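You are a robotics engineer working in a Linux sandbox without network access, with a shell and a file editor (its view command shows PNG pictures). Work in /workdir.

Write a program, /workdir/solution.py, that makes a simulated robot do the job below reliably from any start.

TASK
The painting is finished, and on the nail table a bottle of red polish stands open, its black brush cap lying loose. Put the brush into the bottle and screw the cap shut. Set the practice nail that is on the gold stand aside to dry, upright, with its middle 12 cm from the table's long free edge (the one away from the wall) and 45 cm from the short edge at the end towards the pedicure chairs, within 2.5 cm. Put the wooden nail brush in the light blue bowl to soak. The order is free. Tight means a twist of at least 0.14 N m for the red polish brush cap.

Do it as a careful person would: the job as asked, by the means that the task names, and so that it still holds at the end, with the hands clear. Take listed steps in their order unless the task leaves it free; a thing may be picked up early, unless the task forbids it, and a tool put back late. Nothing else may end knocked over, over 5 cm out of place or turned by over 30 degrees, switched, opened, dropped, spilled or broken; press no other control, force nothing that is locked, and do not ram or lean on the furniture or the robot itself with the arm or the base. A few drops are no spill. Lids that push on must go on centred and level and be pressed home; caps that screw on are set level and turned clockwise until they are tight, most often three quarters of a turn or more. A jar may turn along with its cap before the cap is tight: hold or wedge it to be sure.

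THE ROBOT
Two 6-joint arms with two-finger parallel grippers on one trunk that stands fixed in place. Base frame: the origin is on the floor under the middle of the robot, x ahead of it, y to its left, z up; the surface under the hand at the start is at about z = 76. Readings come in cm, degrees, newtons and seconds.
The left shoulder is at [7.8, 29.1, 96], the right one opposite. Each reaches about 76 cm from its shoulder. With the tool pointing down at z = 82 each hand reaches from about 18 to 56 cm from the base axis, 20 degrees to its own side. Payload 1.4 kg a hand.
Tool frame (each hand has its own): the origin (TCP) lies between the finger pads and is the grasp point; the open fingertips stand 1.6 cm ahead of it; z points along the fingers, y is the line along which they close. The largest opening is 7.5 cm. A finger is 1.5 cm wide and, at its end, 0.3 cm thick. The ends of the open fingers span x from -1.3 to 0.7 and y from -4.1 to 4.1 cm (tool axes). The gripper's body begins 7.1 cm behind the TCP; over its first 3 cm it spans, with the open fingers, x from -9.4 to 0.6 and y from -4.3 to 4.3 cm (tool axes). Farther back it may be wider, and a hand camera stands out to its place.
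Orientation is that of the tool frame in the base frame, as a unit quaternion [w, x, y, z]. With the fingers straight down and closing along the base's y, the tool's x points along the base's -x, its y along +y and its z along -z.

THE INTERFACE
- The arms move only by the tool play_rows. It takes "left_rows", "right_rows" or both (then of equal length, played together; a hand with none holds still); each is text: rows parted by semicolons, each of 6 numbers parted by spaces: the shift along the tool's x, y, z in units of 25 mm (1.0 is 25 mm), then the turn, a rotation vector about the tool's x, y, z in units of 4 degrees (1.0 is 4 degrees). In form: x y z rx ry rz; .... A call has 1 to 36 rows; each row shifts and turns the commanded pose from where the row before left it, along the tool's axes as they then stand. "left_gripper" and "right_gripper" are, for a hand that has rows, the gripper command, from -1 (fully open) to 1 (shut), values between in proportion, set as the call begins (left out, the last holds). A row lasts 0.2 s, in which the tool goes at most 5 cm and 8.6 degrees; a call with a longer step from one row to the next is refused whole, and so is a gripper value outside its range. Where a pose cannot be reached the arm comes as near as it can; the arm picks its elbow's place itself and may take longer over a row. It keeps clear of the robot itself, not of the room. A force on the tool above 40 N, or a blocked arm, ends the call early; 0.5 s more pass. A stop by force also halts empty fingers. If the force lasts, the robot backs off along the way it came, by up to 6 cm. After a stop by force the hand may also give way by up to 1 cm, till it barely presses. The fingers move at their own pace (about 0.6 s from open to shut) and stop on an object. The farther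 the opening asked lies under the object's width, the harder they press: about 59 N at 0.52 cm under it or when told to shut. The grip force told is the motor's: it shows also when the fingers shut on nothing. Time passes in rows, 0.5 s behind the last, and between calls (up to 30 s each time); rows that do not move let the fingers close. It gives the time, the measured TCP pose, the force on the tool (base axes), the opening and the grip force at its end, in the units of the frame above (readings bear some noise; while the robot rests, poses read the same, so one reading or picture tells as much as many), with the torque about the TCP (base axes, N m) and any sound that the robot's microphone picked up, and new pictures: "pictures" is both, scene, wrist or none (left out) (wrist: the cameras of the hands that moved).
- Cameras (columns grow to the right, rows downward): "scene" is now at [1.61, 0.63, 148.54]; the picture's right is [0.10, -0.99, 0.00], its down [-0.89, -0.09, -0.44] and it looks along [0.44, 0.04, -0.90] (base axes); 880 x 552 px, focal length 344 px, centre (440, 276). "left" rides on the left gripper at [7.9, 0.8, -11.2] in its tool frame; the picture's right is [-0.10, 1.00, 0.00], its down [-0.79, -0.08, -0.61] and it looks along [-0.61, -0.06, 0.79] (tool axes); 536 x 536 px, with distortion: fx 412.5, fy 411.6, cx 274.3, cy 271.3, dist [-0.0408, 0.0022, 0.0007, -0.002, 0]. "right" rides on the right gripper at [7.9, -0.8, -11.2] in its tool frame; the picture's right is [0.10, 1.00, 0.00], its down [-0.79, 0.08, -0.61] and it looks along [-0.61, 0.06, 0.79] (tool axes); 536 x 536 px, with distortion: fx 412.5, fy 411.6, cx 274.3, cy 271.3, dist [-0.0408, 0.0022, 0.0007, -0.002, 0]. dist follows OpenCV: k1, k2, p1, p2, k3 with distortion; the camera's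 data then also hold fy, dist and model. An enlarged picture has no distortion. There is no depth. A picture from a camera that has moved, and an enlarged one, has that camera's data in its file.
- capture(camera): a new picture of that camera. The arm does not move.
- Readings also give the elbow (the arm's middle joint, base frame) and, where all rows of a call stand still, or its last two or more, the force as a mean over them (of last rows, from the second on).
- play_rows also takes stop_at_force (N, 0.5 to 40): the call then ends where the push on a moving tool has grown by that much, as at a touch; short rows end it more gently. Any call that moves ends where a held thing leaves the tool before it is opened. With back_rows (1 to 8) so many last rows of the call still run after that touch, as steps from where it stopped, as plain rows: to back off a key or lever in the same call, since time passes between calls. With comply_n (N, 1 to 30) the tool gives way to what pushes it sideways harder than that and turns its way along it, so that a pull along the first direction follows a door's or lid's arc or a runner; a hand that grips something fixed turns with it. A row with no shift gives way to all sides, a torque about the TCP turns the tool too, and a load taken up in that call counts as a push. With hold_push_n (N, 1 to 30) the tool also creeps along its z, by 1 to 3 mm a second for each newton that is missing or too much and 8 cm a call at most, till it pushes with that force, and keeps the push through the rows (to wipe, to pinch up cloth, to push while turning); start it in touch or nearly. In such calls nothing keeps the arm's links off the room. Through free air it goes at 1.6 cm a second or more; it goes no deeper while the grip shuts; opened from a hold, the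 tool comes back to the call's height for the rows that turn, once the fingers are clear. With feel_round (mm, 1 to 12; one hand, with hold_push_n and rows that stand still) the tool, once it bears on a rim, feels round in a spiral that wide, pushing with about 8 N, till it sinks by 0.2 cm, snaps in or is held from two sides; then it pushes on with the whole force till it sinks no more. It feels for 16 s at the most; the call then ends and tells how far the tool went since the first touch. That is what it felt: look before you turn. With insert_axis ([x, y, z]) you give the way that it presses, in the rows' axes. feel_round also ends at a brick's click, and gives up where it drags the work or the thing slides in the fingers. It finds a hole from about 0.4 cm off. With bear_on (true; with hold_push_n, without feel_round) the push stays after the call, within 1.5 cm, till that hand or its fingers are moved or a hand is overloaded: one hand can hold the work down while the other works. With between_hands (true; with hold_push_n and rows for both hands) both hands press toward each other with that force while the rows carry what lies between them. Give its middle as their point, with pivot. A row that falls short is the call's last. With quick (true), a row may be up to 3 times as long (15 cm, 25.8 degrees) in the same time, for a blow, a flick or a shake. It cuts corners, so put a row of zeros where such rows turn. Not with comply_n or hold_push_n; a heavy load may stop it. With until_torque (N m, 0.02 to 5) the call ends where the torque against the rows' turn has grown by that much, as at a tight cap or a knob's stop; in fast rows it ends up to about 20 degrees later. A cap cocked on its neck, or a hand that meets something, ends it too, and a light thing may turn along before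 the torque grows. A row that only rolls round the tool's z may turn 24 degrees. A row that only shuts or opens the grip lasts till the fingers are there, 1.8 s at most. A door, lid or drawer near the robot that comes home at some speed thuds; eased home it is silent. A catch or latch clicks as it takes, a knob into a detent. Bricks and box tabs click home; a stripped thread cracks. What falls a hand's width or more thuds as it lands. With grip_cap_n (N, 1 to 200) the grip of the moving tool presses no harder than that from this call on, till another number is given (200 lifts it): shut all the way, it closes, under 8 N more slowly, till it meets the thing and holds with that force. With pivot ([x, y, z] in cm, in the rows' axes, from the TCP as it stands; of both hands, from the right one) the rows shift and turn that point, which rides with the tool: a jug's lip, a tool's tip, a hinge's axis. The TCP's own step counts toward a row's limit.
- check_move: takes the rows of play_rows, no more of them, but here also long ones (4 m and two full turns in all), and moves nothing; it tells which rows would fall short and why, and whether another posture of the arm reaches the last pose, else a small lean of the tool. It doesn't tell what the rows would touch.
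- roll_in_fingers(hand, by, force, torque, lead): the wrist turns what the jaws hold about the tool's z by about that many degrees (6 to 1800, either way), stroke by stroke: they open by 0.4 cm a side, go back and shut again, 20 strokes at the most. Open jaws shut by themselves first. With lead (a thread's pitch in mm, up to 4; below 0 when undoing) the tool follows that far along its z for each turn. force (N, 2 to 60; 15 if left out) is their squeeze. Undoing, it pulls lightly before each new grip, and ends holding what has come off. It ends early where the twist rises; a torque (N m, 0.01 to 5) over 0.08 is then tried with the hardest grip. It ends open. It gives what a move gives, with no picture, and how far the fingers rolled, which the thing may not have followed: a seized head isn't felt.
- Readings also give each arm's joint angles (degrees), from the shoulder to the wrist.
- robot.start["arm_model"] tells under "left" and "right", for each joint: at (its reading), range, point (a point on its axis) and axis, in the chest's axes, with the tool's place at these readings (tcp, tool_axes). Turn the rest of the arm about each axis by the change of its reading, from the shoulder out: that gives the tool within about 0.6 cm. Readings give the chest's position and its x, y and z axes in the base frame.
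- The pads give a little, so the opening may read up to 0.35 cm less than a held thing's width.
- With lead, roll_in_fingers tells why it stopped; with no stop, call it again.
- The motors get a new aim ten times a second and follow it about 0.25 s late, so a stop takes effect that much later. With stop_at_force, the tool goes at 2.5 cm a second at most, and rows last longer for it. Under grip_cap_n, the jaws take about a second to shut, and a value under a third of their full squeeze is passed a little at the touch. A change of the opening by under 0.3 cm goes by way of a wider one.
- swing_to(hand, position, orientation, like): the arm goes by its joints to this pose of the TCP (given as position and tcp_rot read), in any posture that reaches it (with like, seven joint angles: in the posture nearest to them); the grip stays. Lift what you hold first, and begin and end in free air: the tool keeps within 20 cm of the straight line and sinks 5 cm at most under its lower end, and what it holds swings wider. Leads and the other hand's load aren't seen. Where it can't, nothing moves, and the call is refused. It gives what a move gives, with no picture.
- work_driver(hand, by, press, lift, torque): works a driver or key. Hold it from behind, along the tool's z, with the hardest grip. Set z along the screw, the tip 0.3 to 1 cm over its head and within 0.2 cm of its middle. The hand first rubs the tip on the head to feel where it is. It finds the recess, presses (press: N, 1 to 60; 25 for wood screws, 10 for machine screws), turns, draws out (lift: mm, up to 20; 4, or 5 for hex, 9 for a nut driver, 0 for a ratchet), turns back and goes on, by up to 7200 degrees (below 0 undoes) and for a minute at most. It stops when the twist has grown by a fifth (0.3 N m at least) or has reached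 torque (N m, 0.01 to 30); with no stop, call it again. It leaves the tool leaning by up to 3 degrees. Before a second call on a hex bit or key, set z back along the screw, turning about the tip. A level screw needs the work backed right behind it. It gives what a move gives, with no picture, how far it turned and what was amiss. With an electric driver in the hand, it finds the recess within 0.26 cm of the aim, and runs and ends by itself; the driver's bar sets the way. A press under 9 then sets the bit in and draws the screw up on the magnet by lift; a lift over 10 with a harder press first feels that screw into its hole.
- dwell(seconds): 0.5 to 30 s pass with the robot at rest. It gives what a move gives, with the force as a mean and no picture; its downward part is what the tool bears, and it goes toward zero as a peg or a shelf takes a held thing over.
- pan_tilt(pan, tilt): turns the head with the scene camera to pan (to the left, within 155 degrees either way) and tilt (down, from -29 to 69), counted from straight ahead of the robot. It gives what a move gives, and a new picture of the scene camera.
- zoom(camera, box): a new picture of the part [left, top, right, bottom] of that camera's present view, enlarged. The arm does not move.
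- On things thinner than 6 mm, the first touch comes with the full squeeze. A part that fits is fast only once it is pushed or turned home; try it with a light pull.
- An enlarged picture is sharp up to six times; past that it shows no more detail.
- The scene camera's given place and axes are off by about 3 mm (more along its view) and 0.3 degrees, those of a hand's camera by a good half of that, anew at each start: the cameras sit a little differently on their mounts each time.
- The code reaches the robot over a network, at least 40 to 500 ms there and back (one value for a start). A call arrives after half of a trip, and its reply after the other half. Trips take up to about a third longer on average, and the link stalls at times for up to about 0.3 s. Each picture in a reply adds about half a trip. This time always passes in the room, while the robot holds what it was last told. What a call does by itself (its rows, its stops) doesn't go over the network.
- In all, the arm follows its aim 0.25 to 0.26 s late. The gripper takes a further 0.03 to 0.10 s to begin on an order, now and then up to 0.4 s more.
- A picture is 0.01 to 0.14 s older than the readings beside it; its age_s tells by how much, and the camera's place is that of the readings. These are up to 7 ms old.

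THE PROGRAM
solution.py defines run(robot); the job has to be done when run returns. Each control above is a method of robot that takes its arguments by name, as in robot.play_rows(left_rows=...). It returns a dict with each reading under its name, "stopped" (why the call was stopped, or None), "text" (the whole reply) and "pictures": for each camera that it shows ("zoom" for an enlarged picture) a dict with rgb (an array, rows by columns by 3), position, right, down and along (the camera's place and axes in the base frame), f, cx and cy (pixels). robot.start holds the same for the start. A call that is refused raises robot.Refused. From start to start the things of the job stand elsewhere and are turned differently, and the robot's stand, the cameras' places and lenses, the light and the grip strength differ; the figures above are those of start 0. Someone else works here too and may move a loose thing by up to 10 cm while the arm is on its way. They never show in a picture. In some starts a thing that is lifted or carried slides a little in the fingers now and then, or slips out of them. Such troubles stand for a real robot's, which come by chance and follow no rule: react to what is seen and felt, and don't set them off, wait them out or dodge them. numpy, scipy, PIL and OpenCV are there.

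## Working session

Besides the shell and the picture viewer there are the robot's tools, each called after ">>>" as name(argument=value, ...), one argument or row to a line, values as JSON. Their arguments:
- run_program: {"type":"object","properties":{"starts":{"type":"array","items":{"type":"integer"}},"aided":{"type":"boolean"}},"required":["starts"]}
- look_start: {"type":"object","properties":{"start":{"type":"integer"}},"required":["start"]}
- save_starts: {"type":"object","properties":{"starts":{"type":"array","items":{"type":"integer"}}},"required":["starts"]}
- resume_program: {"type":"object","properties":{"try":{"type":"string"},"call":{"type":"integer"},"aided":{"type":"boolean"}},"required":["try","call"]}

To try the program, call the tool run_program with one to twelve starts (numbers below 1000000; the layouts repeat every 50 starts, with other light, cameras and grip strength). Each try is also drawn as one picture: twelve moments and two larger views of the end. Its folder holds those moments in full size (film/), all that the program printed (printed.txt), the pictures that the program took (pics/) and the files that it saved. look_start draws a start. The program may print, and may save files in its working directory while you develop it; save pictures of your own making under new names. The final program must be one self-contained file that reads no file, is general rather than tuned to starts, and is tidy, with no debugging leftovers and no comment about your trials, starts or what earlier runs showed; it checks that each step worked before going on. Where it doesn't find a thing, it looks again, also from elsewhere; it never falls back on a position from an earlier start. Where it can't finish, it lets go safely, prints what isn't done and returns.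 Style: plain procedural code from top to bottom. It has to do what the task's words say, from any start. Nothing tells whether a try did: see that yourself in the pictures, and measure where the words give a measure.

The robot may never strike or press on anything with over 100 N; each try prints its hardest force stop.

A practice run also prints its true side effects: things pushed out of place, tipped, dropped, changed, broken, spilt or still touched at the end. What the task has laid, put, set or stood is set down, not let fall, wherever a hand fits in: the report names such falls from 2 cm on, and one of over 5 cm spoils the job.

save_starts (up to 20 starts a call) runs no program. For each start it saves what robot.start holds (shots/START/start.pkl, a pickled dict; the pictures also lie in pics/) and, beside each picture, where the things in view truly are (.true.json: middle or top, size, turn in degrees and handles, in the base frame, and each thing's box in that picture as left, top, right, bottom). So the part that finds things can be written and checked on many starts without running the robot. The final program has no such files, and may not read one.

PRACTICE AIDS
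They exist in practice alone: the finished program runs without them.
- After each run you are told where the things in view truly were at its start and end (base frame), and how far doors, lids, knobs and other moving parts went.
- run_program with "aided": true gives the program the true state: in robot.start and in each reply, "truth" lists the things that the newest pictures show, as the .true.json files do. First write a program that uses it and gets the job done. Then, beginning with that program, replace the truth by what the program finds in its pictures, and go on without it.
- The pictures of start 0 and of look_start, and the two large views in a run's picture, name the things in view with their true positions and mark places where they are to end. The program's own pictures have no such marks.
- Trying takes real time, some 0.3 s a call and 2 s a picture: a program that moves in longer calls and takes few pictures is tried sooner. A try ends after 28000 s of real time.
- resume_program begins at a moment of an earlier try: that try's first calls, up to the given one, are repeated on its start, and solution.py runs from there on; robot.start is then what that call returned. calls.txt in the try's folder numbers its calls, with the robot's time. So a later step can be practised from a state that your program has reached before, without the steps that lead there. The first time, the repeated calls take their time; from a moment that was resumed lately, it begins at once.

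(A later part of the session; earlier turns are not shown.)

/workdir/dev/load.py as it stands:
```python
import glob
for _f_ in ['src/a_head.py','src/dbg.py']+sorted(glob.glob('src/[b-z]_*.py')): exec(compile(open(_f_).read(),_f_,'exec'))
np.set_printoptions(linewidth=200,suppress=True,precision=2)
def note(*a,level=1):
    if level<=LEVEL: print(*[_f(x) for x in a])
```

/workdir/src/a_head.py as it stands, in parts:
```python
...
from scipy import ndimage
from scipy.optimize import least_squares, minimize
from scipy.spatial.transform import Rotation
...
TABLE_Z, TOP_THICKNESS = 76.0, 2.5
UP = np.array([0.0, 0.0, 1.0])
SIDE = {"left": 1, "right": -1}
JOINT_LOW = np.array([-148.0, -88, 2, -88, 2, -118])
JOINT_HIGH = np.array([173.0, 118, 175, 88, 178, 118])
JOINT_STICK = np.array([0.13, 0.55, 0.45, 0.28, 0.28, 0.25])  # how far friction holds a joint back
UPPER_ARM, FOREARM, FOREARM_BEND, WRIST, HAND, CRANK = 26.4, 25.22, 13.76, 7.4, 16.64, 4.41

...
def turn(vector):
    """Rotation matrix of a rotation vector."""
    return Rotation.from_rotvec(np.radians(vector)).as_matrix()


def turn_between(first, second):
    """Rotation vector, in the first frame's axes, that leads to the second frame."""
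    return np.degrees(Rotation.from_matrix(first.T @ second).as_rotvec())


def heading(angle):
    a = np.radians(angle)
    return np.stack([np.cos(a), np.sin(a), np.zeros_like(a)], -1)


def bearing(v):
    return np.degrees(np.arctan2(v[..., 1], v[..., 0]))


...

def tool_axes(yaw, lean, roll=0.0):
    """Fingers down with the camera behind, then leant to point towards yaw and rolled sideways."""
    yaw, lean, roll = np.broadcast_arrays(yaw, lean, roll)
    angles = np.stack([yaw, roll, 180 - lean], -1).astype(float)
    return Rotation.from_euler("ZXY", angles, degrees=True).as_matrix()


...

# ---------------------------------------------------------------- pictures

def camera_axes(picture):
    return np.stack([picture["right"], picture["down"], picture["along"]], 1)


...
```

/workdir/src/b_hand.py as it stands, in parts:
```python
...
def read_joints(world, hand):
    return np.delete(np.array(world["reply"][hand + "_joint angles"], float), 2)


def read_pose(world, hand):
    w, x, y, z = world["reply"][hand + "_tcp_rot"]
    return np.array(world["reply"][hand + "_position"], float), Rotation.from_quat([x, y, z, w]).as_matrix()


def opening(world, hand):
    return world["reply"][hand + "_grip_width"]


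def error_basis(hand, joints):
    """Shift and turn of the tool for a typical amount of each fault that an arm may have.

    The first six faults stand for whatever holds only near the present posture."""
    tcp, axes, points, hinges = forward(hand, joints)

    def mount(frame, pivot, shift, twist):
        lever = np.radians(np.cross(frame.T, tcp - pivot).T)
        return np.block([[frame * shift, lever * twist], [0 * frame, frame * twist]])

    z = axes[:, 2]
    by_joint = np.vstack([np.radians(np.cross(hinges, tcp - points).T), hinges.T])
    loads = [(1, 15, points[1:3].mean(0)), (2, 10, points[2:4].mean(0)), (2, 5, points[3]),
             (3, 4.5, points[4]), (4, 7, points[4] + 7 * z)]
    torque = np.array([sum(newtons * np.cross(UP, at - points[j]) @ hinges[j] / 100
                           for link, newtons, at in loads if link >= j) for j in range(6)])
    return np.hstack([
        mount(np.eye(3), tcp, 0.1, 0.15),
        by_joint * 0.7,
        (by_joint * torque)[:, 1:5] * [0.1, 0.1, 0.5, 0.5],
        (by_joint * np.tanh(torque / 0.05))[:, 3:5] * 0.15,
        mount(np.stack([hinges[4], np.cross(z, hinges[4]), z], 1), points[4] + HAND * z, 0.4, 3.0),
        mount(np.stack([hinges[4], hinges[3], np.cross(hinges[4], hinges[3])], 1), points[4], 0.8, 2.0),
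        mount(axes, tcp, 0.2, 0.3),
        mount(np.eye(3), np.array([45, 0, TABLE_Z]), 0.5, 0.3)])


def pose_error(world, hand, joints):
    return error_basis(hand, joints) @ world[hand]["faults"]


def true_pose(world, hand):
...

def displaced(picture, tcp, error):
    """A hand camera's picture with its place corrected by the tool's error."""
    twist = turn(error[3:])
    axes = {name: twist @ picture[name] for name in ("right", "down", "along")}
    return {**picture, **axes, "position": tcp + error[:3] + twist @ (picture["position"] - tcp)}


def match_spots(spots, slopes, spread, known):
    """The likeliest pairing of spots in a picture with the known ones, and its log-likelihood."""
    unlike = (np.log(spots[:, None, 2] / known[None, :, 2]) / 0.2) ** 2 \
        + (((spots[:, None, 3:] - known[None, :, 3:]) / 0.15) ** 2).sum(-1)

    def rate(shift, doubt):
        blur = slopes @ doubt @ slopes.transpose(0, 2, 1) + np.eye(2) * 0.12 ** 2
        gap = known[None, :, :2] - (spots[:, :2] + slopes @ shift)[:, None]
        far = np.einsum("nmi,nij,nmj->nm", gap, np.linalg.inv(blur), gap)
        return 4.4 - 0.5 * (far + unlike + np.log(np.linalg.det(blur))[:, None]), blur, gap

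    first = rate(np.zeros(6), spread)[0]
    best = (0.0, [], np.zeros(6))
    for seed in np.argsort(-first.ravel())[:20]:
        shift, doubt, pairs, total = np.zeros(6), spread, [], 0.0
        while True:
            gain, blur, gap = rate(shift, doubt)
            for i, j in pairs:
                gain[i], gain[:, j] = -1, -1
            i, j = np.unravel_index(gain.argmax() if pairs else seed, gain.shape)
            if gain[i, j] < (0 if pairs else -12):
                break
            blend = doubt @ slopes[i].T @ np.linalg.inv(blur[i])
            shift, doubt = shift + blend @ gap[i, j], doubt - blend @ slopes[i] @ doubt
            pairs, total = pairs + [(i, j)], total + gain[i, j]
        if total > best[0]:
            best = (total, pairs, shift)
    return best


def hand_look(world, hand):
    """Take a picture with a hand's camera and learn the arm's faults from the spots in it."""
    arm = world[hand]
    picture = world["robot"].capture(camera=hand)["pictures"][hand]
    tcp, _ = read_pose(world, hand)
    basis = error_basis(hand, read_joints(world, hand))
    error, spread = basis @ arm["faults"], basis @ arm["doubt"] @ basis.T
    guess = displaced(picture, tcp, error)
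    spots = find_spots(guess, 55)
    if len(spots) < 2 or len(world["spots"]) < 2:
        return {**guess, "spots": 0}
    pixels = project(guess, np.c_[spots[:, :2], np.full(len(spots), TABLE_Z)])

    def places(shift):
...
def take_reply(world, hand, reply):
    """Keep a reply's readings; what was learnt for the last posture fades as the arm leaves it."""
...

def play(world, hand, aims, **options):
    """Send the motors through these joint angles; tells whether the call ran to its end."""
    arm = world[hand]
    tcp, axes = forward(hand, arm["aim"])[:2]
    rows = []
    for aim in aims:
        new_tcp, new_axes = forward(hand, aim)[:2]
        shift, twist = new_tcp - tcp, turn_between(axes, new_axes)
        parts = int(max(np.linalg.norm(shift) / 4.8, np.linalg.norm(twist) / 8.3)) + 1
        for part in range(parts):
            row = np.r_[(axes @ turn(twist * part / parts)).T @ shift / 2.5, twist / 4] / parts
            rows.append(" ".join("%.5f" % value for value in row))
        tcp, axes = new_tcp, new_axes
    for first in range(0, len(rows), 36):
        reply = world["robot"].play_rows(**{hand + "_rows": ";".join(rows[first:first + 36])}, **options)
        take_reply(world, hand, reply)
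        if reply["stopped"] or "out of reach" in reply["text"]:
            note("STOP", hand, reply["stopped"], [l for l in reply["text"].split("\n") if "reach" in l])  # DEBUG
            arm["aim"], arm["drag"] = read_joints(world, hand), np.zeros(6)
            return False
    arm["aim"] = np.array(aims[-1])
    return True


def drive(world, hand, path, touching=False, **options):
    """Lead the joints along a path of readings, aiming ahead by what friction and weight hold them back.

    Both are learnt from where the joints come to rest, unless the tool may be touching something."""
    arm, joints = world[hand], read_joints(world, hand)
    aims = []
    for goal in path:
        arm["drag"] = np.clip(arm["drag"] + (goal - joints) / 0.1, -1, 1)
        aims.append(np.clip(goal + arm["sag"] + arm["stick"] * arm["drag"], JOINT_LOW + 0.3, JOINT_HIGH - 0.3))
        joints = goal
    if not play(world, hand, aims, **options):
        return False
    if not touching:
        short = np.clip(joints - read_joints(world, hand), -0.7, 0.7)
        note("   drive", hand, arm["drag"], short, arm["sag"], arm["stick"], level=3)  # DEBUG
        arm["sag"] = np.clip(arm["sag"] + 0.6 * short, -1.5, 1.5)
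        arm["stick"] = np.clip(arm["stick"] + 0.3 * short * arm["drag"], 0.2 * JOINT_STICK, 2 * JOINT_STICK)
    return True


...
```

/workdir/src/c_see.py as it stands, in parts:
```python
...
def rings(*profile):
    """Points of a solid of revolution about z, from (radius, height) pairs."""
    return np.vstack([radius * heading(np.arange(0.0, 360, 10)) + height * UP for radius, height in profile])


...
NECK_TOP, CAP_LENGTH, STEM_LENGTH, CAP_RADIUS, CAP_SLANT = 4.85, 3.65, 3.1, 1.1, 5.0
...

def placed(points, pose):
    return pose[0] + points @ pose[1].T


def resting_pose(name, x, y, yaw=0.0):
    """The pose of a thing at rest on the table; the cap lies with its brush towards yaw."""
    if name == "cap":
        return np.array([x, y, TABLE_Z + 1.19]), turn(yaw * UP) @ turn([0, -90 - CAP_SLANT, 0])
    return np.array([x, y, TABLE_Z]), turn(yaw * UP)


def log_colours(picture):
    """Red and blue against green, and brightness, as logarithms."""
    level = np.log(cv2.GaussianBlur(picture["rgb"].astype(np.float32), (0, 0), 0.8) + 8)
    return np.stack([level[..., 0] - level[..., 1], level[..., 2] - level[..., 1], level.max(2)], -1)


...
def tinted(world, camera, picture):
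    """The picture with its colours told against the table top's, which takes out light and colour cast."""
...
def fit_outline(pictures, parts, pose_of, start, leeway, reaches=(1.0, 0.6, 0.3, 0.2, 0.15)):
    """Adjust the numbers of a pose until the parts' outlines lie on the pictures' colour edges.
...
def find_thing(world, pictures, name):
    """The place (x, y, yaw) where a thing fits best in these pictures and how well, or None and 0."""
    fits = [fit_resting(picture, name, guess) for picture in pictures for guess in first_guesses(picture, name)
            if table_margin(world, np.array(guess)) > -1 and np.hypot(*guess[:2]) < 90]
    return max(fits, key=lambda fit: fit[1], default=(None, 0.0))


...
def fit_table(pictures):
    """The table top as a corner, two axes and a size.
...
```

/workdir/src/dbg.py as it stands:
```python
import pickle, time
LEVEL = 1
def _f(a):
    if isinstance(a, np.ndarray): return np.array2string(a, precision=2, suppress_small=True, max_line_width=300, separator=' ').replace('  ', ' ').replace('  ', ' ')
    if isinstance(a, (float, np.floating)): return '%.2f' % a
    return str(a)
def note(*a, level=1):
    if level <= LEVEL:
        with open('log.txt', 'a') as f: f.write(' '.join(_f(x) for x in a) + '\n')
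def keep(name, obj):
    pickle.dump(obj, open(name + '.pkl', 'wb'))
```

View /workdir/pics/a.png

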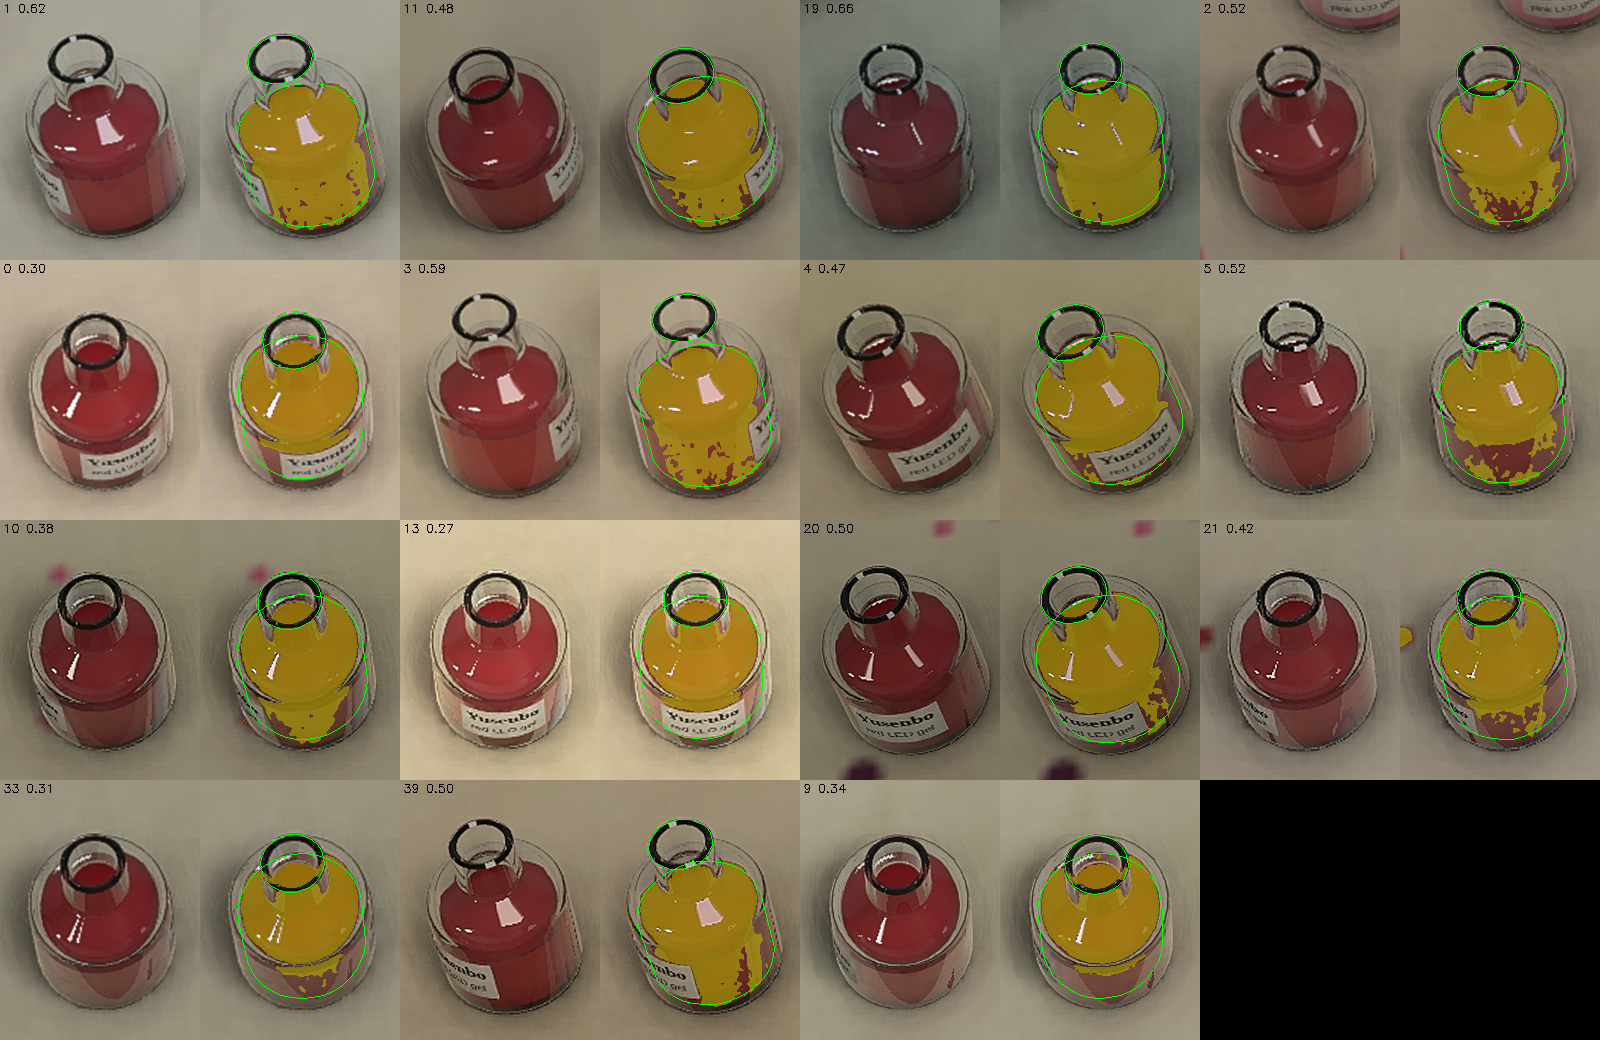

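View /workdir/pics/b.png

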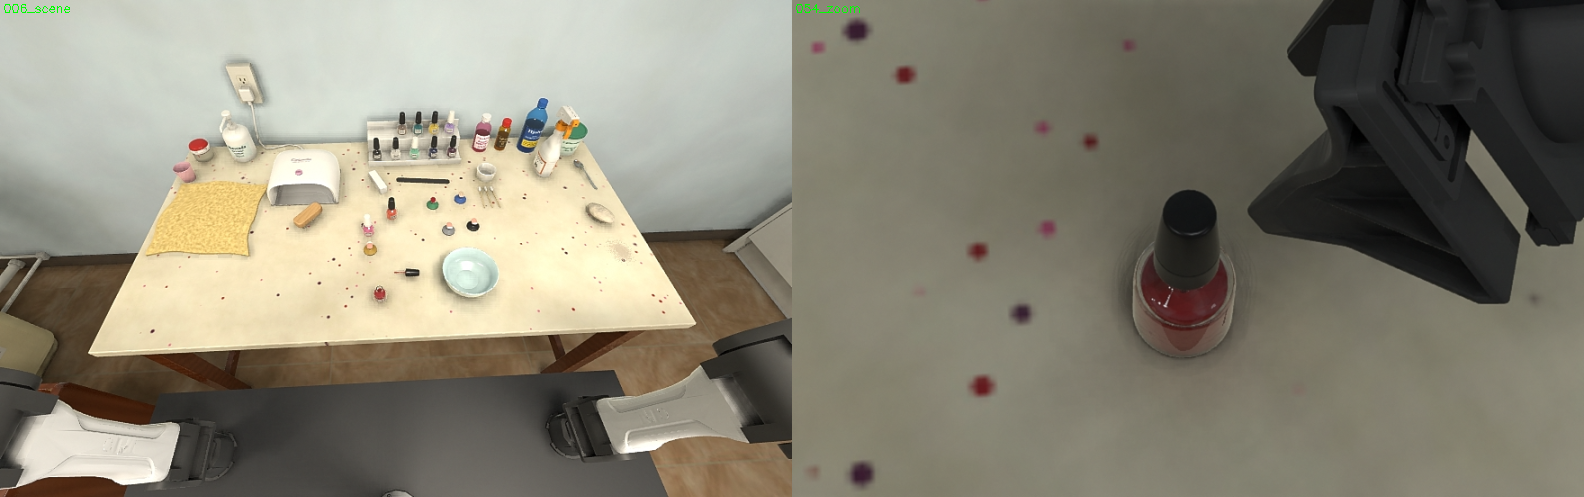

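```bash
cd /workdir && cp -r src dev/src_old && python3 - <<'E'
import re
s=open('src/a_head.py').read()
a=s.index('def turn_between'); b=s.index('def heading')
s=s[:a]+'''def turn_between(first, second):
    """Rotation vector, in the first pose's axes, that leads to the second pose."""
    return np.degrees(Rotation.from_matrix(first[:3, :3].T @ second[:3, :3]).as_rotvec())


'''+s[b:]
a=s.index('def tool_axes'); b=s.index('# ---------------------------------------------------------------- pictures')
s=s[:a]+'''def pose_at(position, axes):
    """Poses are 4 by 4 matrices; most of what follows takes whole stacks of them."""
    pose = np.zeros(np.broadcast_shapes(np.shape(position)[:-1], np.shape(axes)[:-2]) + (4, 4))
    pose[..., :3, :3], pose[..., :3, 3], pose[..., 3, 3] = axes, position, 1
    return pose


def origin(pose):
    return pose[..., :3, 3]


def shifted(pose, shift):
    return pose_at(origin(pose) + shift, pose[..., :3, :3])


def raised(pose, height):
    return shifted(pose, np.multiply.outer(height, UP))


def spun(pose, angles):
    """The pose turned about the vertical through its origin."""
    return pose_at(origin(pose), turn(np.multiply.outer(angles, UP)) @ pose[..., :3, :3])


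def nudged(pose, error):
    """The pose shifted by an error's first three numbers and turned by its last three."""
    return pose_at(origin(pose) + error[..., :3], turn(error[..., 3:]) @ pose[..., :3, :3])


def placed(points, pose):
    return points @ np.swapaxes(pose[..., :3, :3], -1, -2) + origin(pose)[..., None, :]


def distance(first, second):
    """Distance along the table."""
    return np.linalg.norm(first[..., :2] - second[..., :2], axis=-1)


# ---------------------------------------------------------------- the arms' build

def tool_axes(yaw, lean, roll=0.0):
    """Fingers down with the camera behind, then leant to point towards yaw and rolled sideways."""
    yaw, lean, roll = np.broadcast_arrays(yaw, lean, roll)
    angles = np.stack([yaw, roll, 180 - lean], -1).astype(float)
    return Rotation.from_euler("ZXY", angles, degrees=True).as_matrix()


def shoulder(hand):
    return np.array([6.0, 30.0 * SIDE[hand], 96.0])


def forward(hand, joints):
    """The tool's pose, and a point and the axis of each joint, as the motors read them."""
    side, q = SIDE[hand], np.radians(joints).T[..., None]
    out, across = heading(-side * joints[..., 0]), heading(90 - side * joints[..., 0])
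    pitches = [q[1], q[1] + q[2] - np.radians(FOREARM_BEND), q[1:4].sum(0), q[1:4].sum(0) + np.pi / 2]
    upper, fore, link, back = [np.sin(a) * out + np.cos(a) * UP for a in pitches]
    links = np.stack([0 * out, 2 * out, UPPER_ARM * upper, FOREARM * fore, WRIST * link, 0 * out], -2)
    points = shoulder(hand) + np.cumsum(links, -2)
    z = np.sin(q[4]) * link - side * np.cos(q[4]) * across
    x = np.cos(q[5]) * back - side * np.sin(q[5]) * np.cross(z, back)
    hinges = np.stack([0 * out - side * UP, across, across, across, -side * back, -side * z], -2)
    return pose_at(points[..., 5, :] + HAND * z + CRANK * x, np.stack([x, np.cross(z, x), z], -1)), points, hinges


def inverse(hand, pose):
    """Joint angles for a pose of the tool, and how many degrees the tightest joint has to spare."""
    side, x, z = SIDE[hand], pose[..., :3, 0], pose[..., :3, 2]
    wrist = origin(pose) - HAND * z - CRANK * x - shoulder(hand)
    azimuth = bearing(wrist)
    out = heading(azimuth)
    pitch = np.arctan2((z * out).sum(-1), z[..., 2]) % (2 * np.pi)
    sway = np.arcsin(np.clip((z * heading(azimuth + 90)).sum(-1), -1, 1))
    ahead = np.hypot(wrist[..., 0], wrist[..., 1]) - 2 - WRIST * np.sin(pitch)
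    above = wrist[..., 2] - WRIST * np.cos(pitch)
    a, b = UPPER_ARM, FOREARM
    slack = a + b - np.hypot(ahead, above)
    span = a + b - np.maximum(slack, 0.2)
    lift = np.arctan2(ahead, above) - np.arccos(np.clip((a * a + span ** 2 - b * b) / (2 * a * span), -1, 1))
    elbow = np.arccos(np.clip((span ** 2 - a * a - b * b) / (2 * a * b), -1, 1)) + np.radians(FOREARM_BEND)
    back = np.cos(pitch)[..., None] * out - np.sin(pitch)[..., None] * UP
    spin = np.arctan2((np.cross(back, x) * z).sum(-1), (back * x).sum(-1))
    joints = np.degrees(np.stack([-side * np.radians(azimuth), lift, elbow, pitch - lift - elbow,
                                  np.pi / 2 + side * sway, -side * spin], -1))
    return joints, np.minimum(np.minimum(joints - JOINT_LOW, JOINT_HIGH - joints).min(-1), 5 * slack)


'''+s[b:]
s=s.replace("from scipy.optimize import least_squares, minimize","from scipy.optimize import least_squares")
s=s.replace("UPPER_ARM, FOREARM, FOREARM_BEND","JOINT_SPRING = np.radians([80.0, 80, 80, 10, 10, 10])  # N m for each degree that a joint is off its aim\nUPPER_ARM, FOREARM, FOREARM_BEND",1)
open('src/a_head.py','w').write(s)

s=open('src/b_hand.py').read()
a=s.index('def read_pose'); b=s.index('def match_spots')
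s=s[:a]+'''def read_pose(world, hand):
    w, x, y, z = world["reply"][hand + "_tcp_rot"]
    return pose_at(world["reply"][hand + "_position"], Rotation.from_quat([x, y, z, w]).as_matrix())


def opening(world, hand):
    return world["reply"][hand + "_grip_width"]


def error_basis(hand, joints):
    """Shift and turn of the tool for a typical amount of each fault that an arm may have.

    The first six faults stand for whatever holds only near the present posture."""
    pose, points, hinges = forward(hand, joints)
    tcp, z = origin(pose)[..., None, :], pose[..., :3, 2]
    point, hinge = np.moveaxis(points, -2, 0), np.moveaxis(hinges, -2, 0)
    base = np.broadcast_to(np.eye(3), pose[..., :3, :3].shape)

    def about(axes, pivots):
        return np.concatenate([np.radians(np.cross(axes, tcp - pivots)), axes], -1)

    def mount(axes, pivot, shift, twist):
        return np.concatenate([shift * np.concatenate([axes, 0 * axes], -1), twist * about(axes, pivot[..., None, :])], -2)

    weights = [(1, 15, (point[1] + point[2]) / 2), (2, 10, (point[2] + point[3]) / 2), (2, 5, point[3]),
               (3, 4.5, point[4]), (4, 7, point[4] + 7 * z)]
    torque = sum(newtons / 100 * (np.arange(6) <= link) * (np.cross(UP, at[..., None, :] - points) * hinges).sum(-1)
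                 for link, newtons, at in weights)
    by_joint = about(hinges, points)
    return np.swapaxes(np.concatenate([
        mount(base, origin(pose), 0.1, 0.15),
        by_joint * 0.7,
        (by_joint * (torque * [0, 0.1, 0.1, 0.5, 0.5, 0])[..., None])[..., 1:5, :],
        (by_joint * 0.15 * np.tanh(torque / 0.05)[..., None])[..., 3:5, :],
        mount(np.stack([hinge[4], np.cross(z, hinge[4]), z], -2), point[4] + HAND * z, 0.4, 3.0),
        mount(np.stack([hinge[4], hinge[3], np.cross(hinge[4], hinge[3])], -2), point[4], 0.8, 2.0),
        mount(np.swapaxes(pose[..., :3, :3], -1, -2), origin(pose), 0.2, 0.3),
        mount(base, np.array([45, 0, TABLE_Z]), 0.5, 0.3)], -2), -1, -2)


def pose_error(world, hand, joints):
    return error_basis(hand, joints) @ world[hand]["faults"]


def true_pose(world, hand):
    return nudged(read_pose(world, hand), pose_error(world, hand, read_joints(world, hand)))


def joints_for(world, hand, pose):
    """The joint readings at which the tool truly has this pose, and what the joints have to spare."""
    joints, spare = inverse(hand, pose)
    for _ in range(2):
        joints, spare = inverse(hand, nudged(pose, -pose_error(world, hand, joints)))
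    return joints, spare


def displaced(picture, read, error):
    """A hand camera's picture, taken at this read pose, with its place corrected by the tool's error."""
    camera = nudged(read, error) @ np.linalg.inv(read) @ pose_at(picture["position"], camera_axes(picture))
    return {**picture, **dict(zip(("right", "down", "along", "position"), camera[:3].T))}


'''+s[b:]
s=s.replace("    tcp, _ = read_pose(world, hand)\n","    read = read_pose(world, hand)\n").replace("displaced(picture, tcp,","displaced(picture, read,")
a=s.index('def play('); b=s.index('def drive(')
s=s[:a]+'''def play(world, hand, aims, **options):
    """Send the motors through these joint angles."""
    arm = world[hand]
    poses = forward(hand, np.vstack([arm["aim"], aims]))[0]
    rows = []
    for start, end in zip(poses, poses[1:]):
        shift, twist = origin(end) - origin(start), turn_between(start, end)
        parts = int(max(np.linalg.norm(shift) / 4.8, np.linalg.norm(twist) / 8.3)) + 1
        for part in range(parts):
            row = np.r_[shift @ start[:3, :3] @ turn(twist * part / parts) / 2.5, twist / 4] / parts
            rows.append(" ".join("%.5f" % value for value in row))
    for first in range(0, len(rows), 36):
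        reply = world["robot"].play_rows(**{hand + "_rows": ";".join(rows[first:first + 36])}, **options)
        take_reply(world, hand, reply)
        if reply["stopped"] or "out of reach" in reply["text"]:
            note("STOP", hand, reply["stopped"], [l for l in reply["text"].split("\\n") if "reach" in l], read_joints(world, hand))  # DEBUG
            arm["aim"], arm["drag"] = read_joints(world, hand), np.zeros(6)
            raise RuntimeError("the %s arm stopped short (%s)" % (hand, reply["stopped"] or "out of reach"))
    arm["aim"] = np.array(aims[-1])


'''+s[b:]
a=s.index('def drive(')
s=s[:a]+'''def drive(world, hand, path, touching=False):
    """Lead the joints along a path of readings, aiming ahead by what friction and weight hold them back.

    Both are learnt from where the joints come to rest, unless the tool may be touching something."""
    arm, joints = world[hand], read_joints(world, hand)
    aims = []
    for goal in np.clip(path, JOINT_LOW + 1, JOINT_HIGH - 1):
        arm["drag"] = np.clip(arm["drag"] + (goal - joints) / 0.1, -1, 1)
        aims.append(np.clip(goal + arm["sag"] + arm["stick"] * arm["drag"], JOINT_LOW + 0.3, JOINT_HIGH - 0.3))
        joints = goal
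    play(world, hand, aims)
    short = joints - read_joints(world, hand)
    note("   drive", hand, arm["drag"], short, arm["sag"], arm["stick"], level=3)  # DEBUG
    if not touching:
        short = np.clip(short, -0.7, 0.7)
        arm["sag"] = np.clip(arm["sag"] + 0.6 * short, -1.5, 1.5)
        arm["stick"] = np.clip(arm["stick"] + 0.3 * short * arm["drag"], 0.2 * JOINT_STICK, 2 * JOINT_STICK)


def line(start, end, step):
    """Poses along the straight way between two poses, step cm or twice as many degrees apart."""
    shift, twist = origin(end) - origin(start), turn_between(start, end)
    count = int(max(np.linalg.norm(shift), np.linalg.norm(twist) / 2) / step) + 1
    shares = np.arange(1, count + 1)[:, None] / count
    return pose_at(origin(start) + shares * shift, start[:3, :3] @ turn(shares * twist))


def move(world, hand, pose, step=1.5, touching=False):
    """Go straight to a pose; gives by how much the tool ends off it."""
    drive(world, hand, joints_for(world, hand, line(true_pose(world, hand), pose, step))[0], touching)
    note("  move", hand, origin(pose), origin(true_pose(world, hand)) - origin(pose), level=2)  # DEBUG
    return origin(true_pose(world, hand)) - origin(pose)


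def settle(world, hand, pose, within=0.15):
    """Go to a pose in free air, and correct the tool until it truly stands there."""
    for _ in range(4):
        if np.linalg.norm(move(world, hand, pose)) < within:
            break


def set_fingers(world, hand, width, force=200):
    command = float(np.clip(1 - 2 * width / 7.5, -1, 1))
    play(world, hand, [world[hand]["aim"]] * 4, grip_cap_n=force, **{hand + "_gripper": command})
    return opening(world, hand)


'''
open('src/b_hand.py','w').write(s)

s=open('src/c_see.py').read()
a=s.index('def placed'); b=s.index('def log_colours')
s=s[:a]+'''def resting_pose(name, x, y, yaw=0.0):
    """The pose of a thing at rest on the table; the cap lies with its brush towards yaw."""
    if name == "cap":
        return spun(pose_at([x, y, TABLE_Z + 1.19], turn([0, -90 - CAP_SLANT, 0])), yaw)
    return pose_at([x, y, TABLE_Z], turn(yaw * UP))


'''+s[b:]
open('src/c_see.py','w').write(s)
E
cat > /tmp/t.py <<'E'
exec(open('dev/load.py').read())
q=np.array([[20,30,80,40,100,30.],[10,50,60,20,70,-50]])
P=forward('left',q)[0]; print(inverse('left',P)); print(error_basis('left',q).shape, abs(error_basis('left',q)[1]-error_basis('left',q[1])).max())
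old={}; exec(open('dev/src_old/a_head.py').read()+open('dev/src_old/b_hand.py').read(),old); print(abs(old['error_basis']('right',q[1])-error_basis('right',q[1])).max())
for f in sorted(glob.glob('runs/*/survey.pkl')):
    S=pickle.load(open(f,'rb'))
    w={'tints':{},'table':None}
    wide=[tinted(w,'scene',r['pictures']['scene']) for r in [S['first'],S['work']]+S['wide']]
    w['table']=fit_table(wide)
    z=tinted(w,'scene',S['close']['red polish']['pictures']['zoom'])
    pl,sc=find_thing(w,[z],'bottle')
    ring=[("dark", rings((1, 0)))]
    n,s1=fit_outline([z],ring,lambda n:pose_at([n[0],n[1],76+NECK_TOP],np.eye(3)*n[2]),[pl[0],pl[1],.78],[3,3,3],(.2,.15,.1,.1))
    m,s2=fit_outline([z],[("red", rings((1, 0)))],lambda m:pose_at([n[0],n[1],76+m[0]],np.eye(3)*m[1]),[2.15,1.46],[3,3],(.3,.2,.15,.15))
    note(f[9:16],n[:2]-pl[:2],n[:2]-S['T']['red polish']['centre'][:2],n[2],s1,m,s2)
E
python3 /tmp/t.py
```

```text
(array([[ 20.,  30.,  80.,  40., 100.,  30.],
       [ 10.,  50.,  60.,  20.,  70., -50.]]), array([41.91, 20.72]))
(2, 6, 42) 0.0
3.191891195797325e-16
start1/ [0.02 0. ] [ 0.47 -0.15] 0.76 [[0.89]] [2.29 1.43] [[0.56]]
start11 [-0. -0.] [0.49 0.15] 0.76 [[1.]] [2.35 1.43] [[0.66]]
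start19 [ 0. -0.] [-0.04 -0.33] 0.76 [[0.94]] [2.4 1.43] [[0.58]]
start2/ [-0.01 0. ] [-0.03 0.44] 0.76 [[0.89]] [2.39 1.44] [[0.62]]
start0/ [-0. -0.] [ 0.11 -0.17] 0.75 [[1.]] [2.45 1.44] [[0.64]]
start3/ [0.01 0. ] [0.26 0.2 ] 0.76 [[0.89]] [1.98 1.55] [[0.59]]
start4/ [ 0. -0.] [-0.03 -0.52] 0.76 [[0.88]] [2.07 1.59] [[0.59]]
start5/ [-0. 0.] [-0.6 0.41] 0.76 [[0.84]] [1.96 1.51] [[0.58]]
start10 [-0. -0.] [-0.86 -0.31] 0.75 [[1.]] [2.45 1.44] [[0.64]]
start13 [-0. -0.] [ 0.21 -0.15] 0.75 [[1.]] [2.52 1.43] [[0.64]]
start20 [-0.01 -0. ] [0.38 0.46] 0.77 [[0.92]] [2.43 1.45] [[0.67]]
start21 [-0. -0.] [0.34 0.19] 0.76 [[1.]] [2.5 1.46] [[0.61]]
start33 [-0. 0.] [ 0.1 -0.09] 0.76 [[1.]] [2.42 1.45] [[0.8]]
start39 [0.01 0. ] [-0.27 0.28] 0.75 [[0.88]] [2.39 1.41] [[0.5]]
start9/ [-0. 0.] [ 0.3 -0.61] 0.76 [[1.]] [2.42 1.44] [[0.81]]
```

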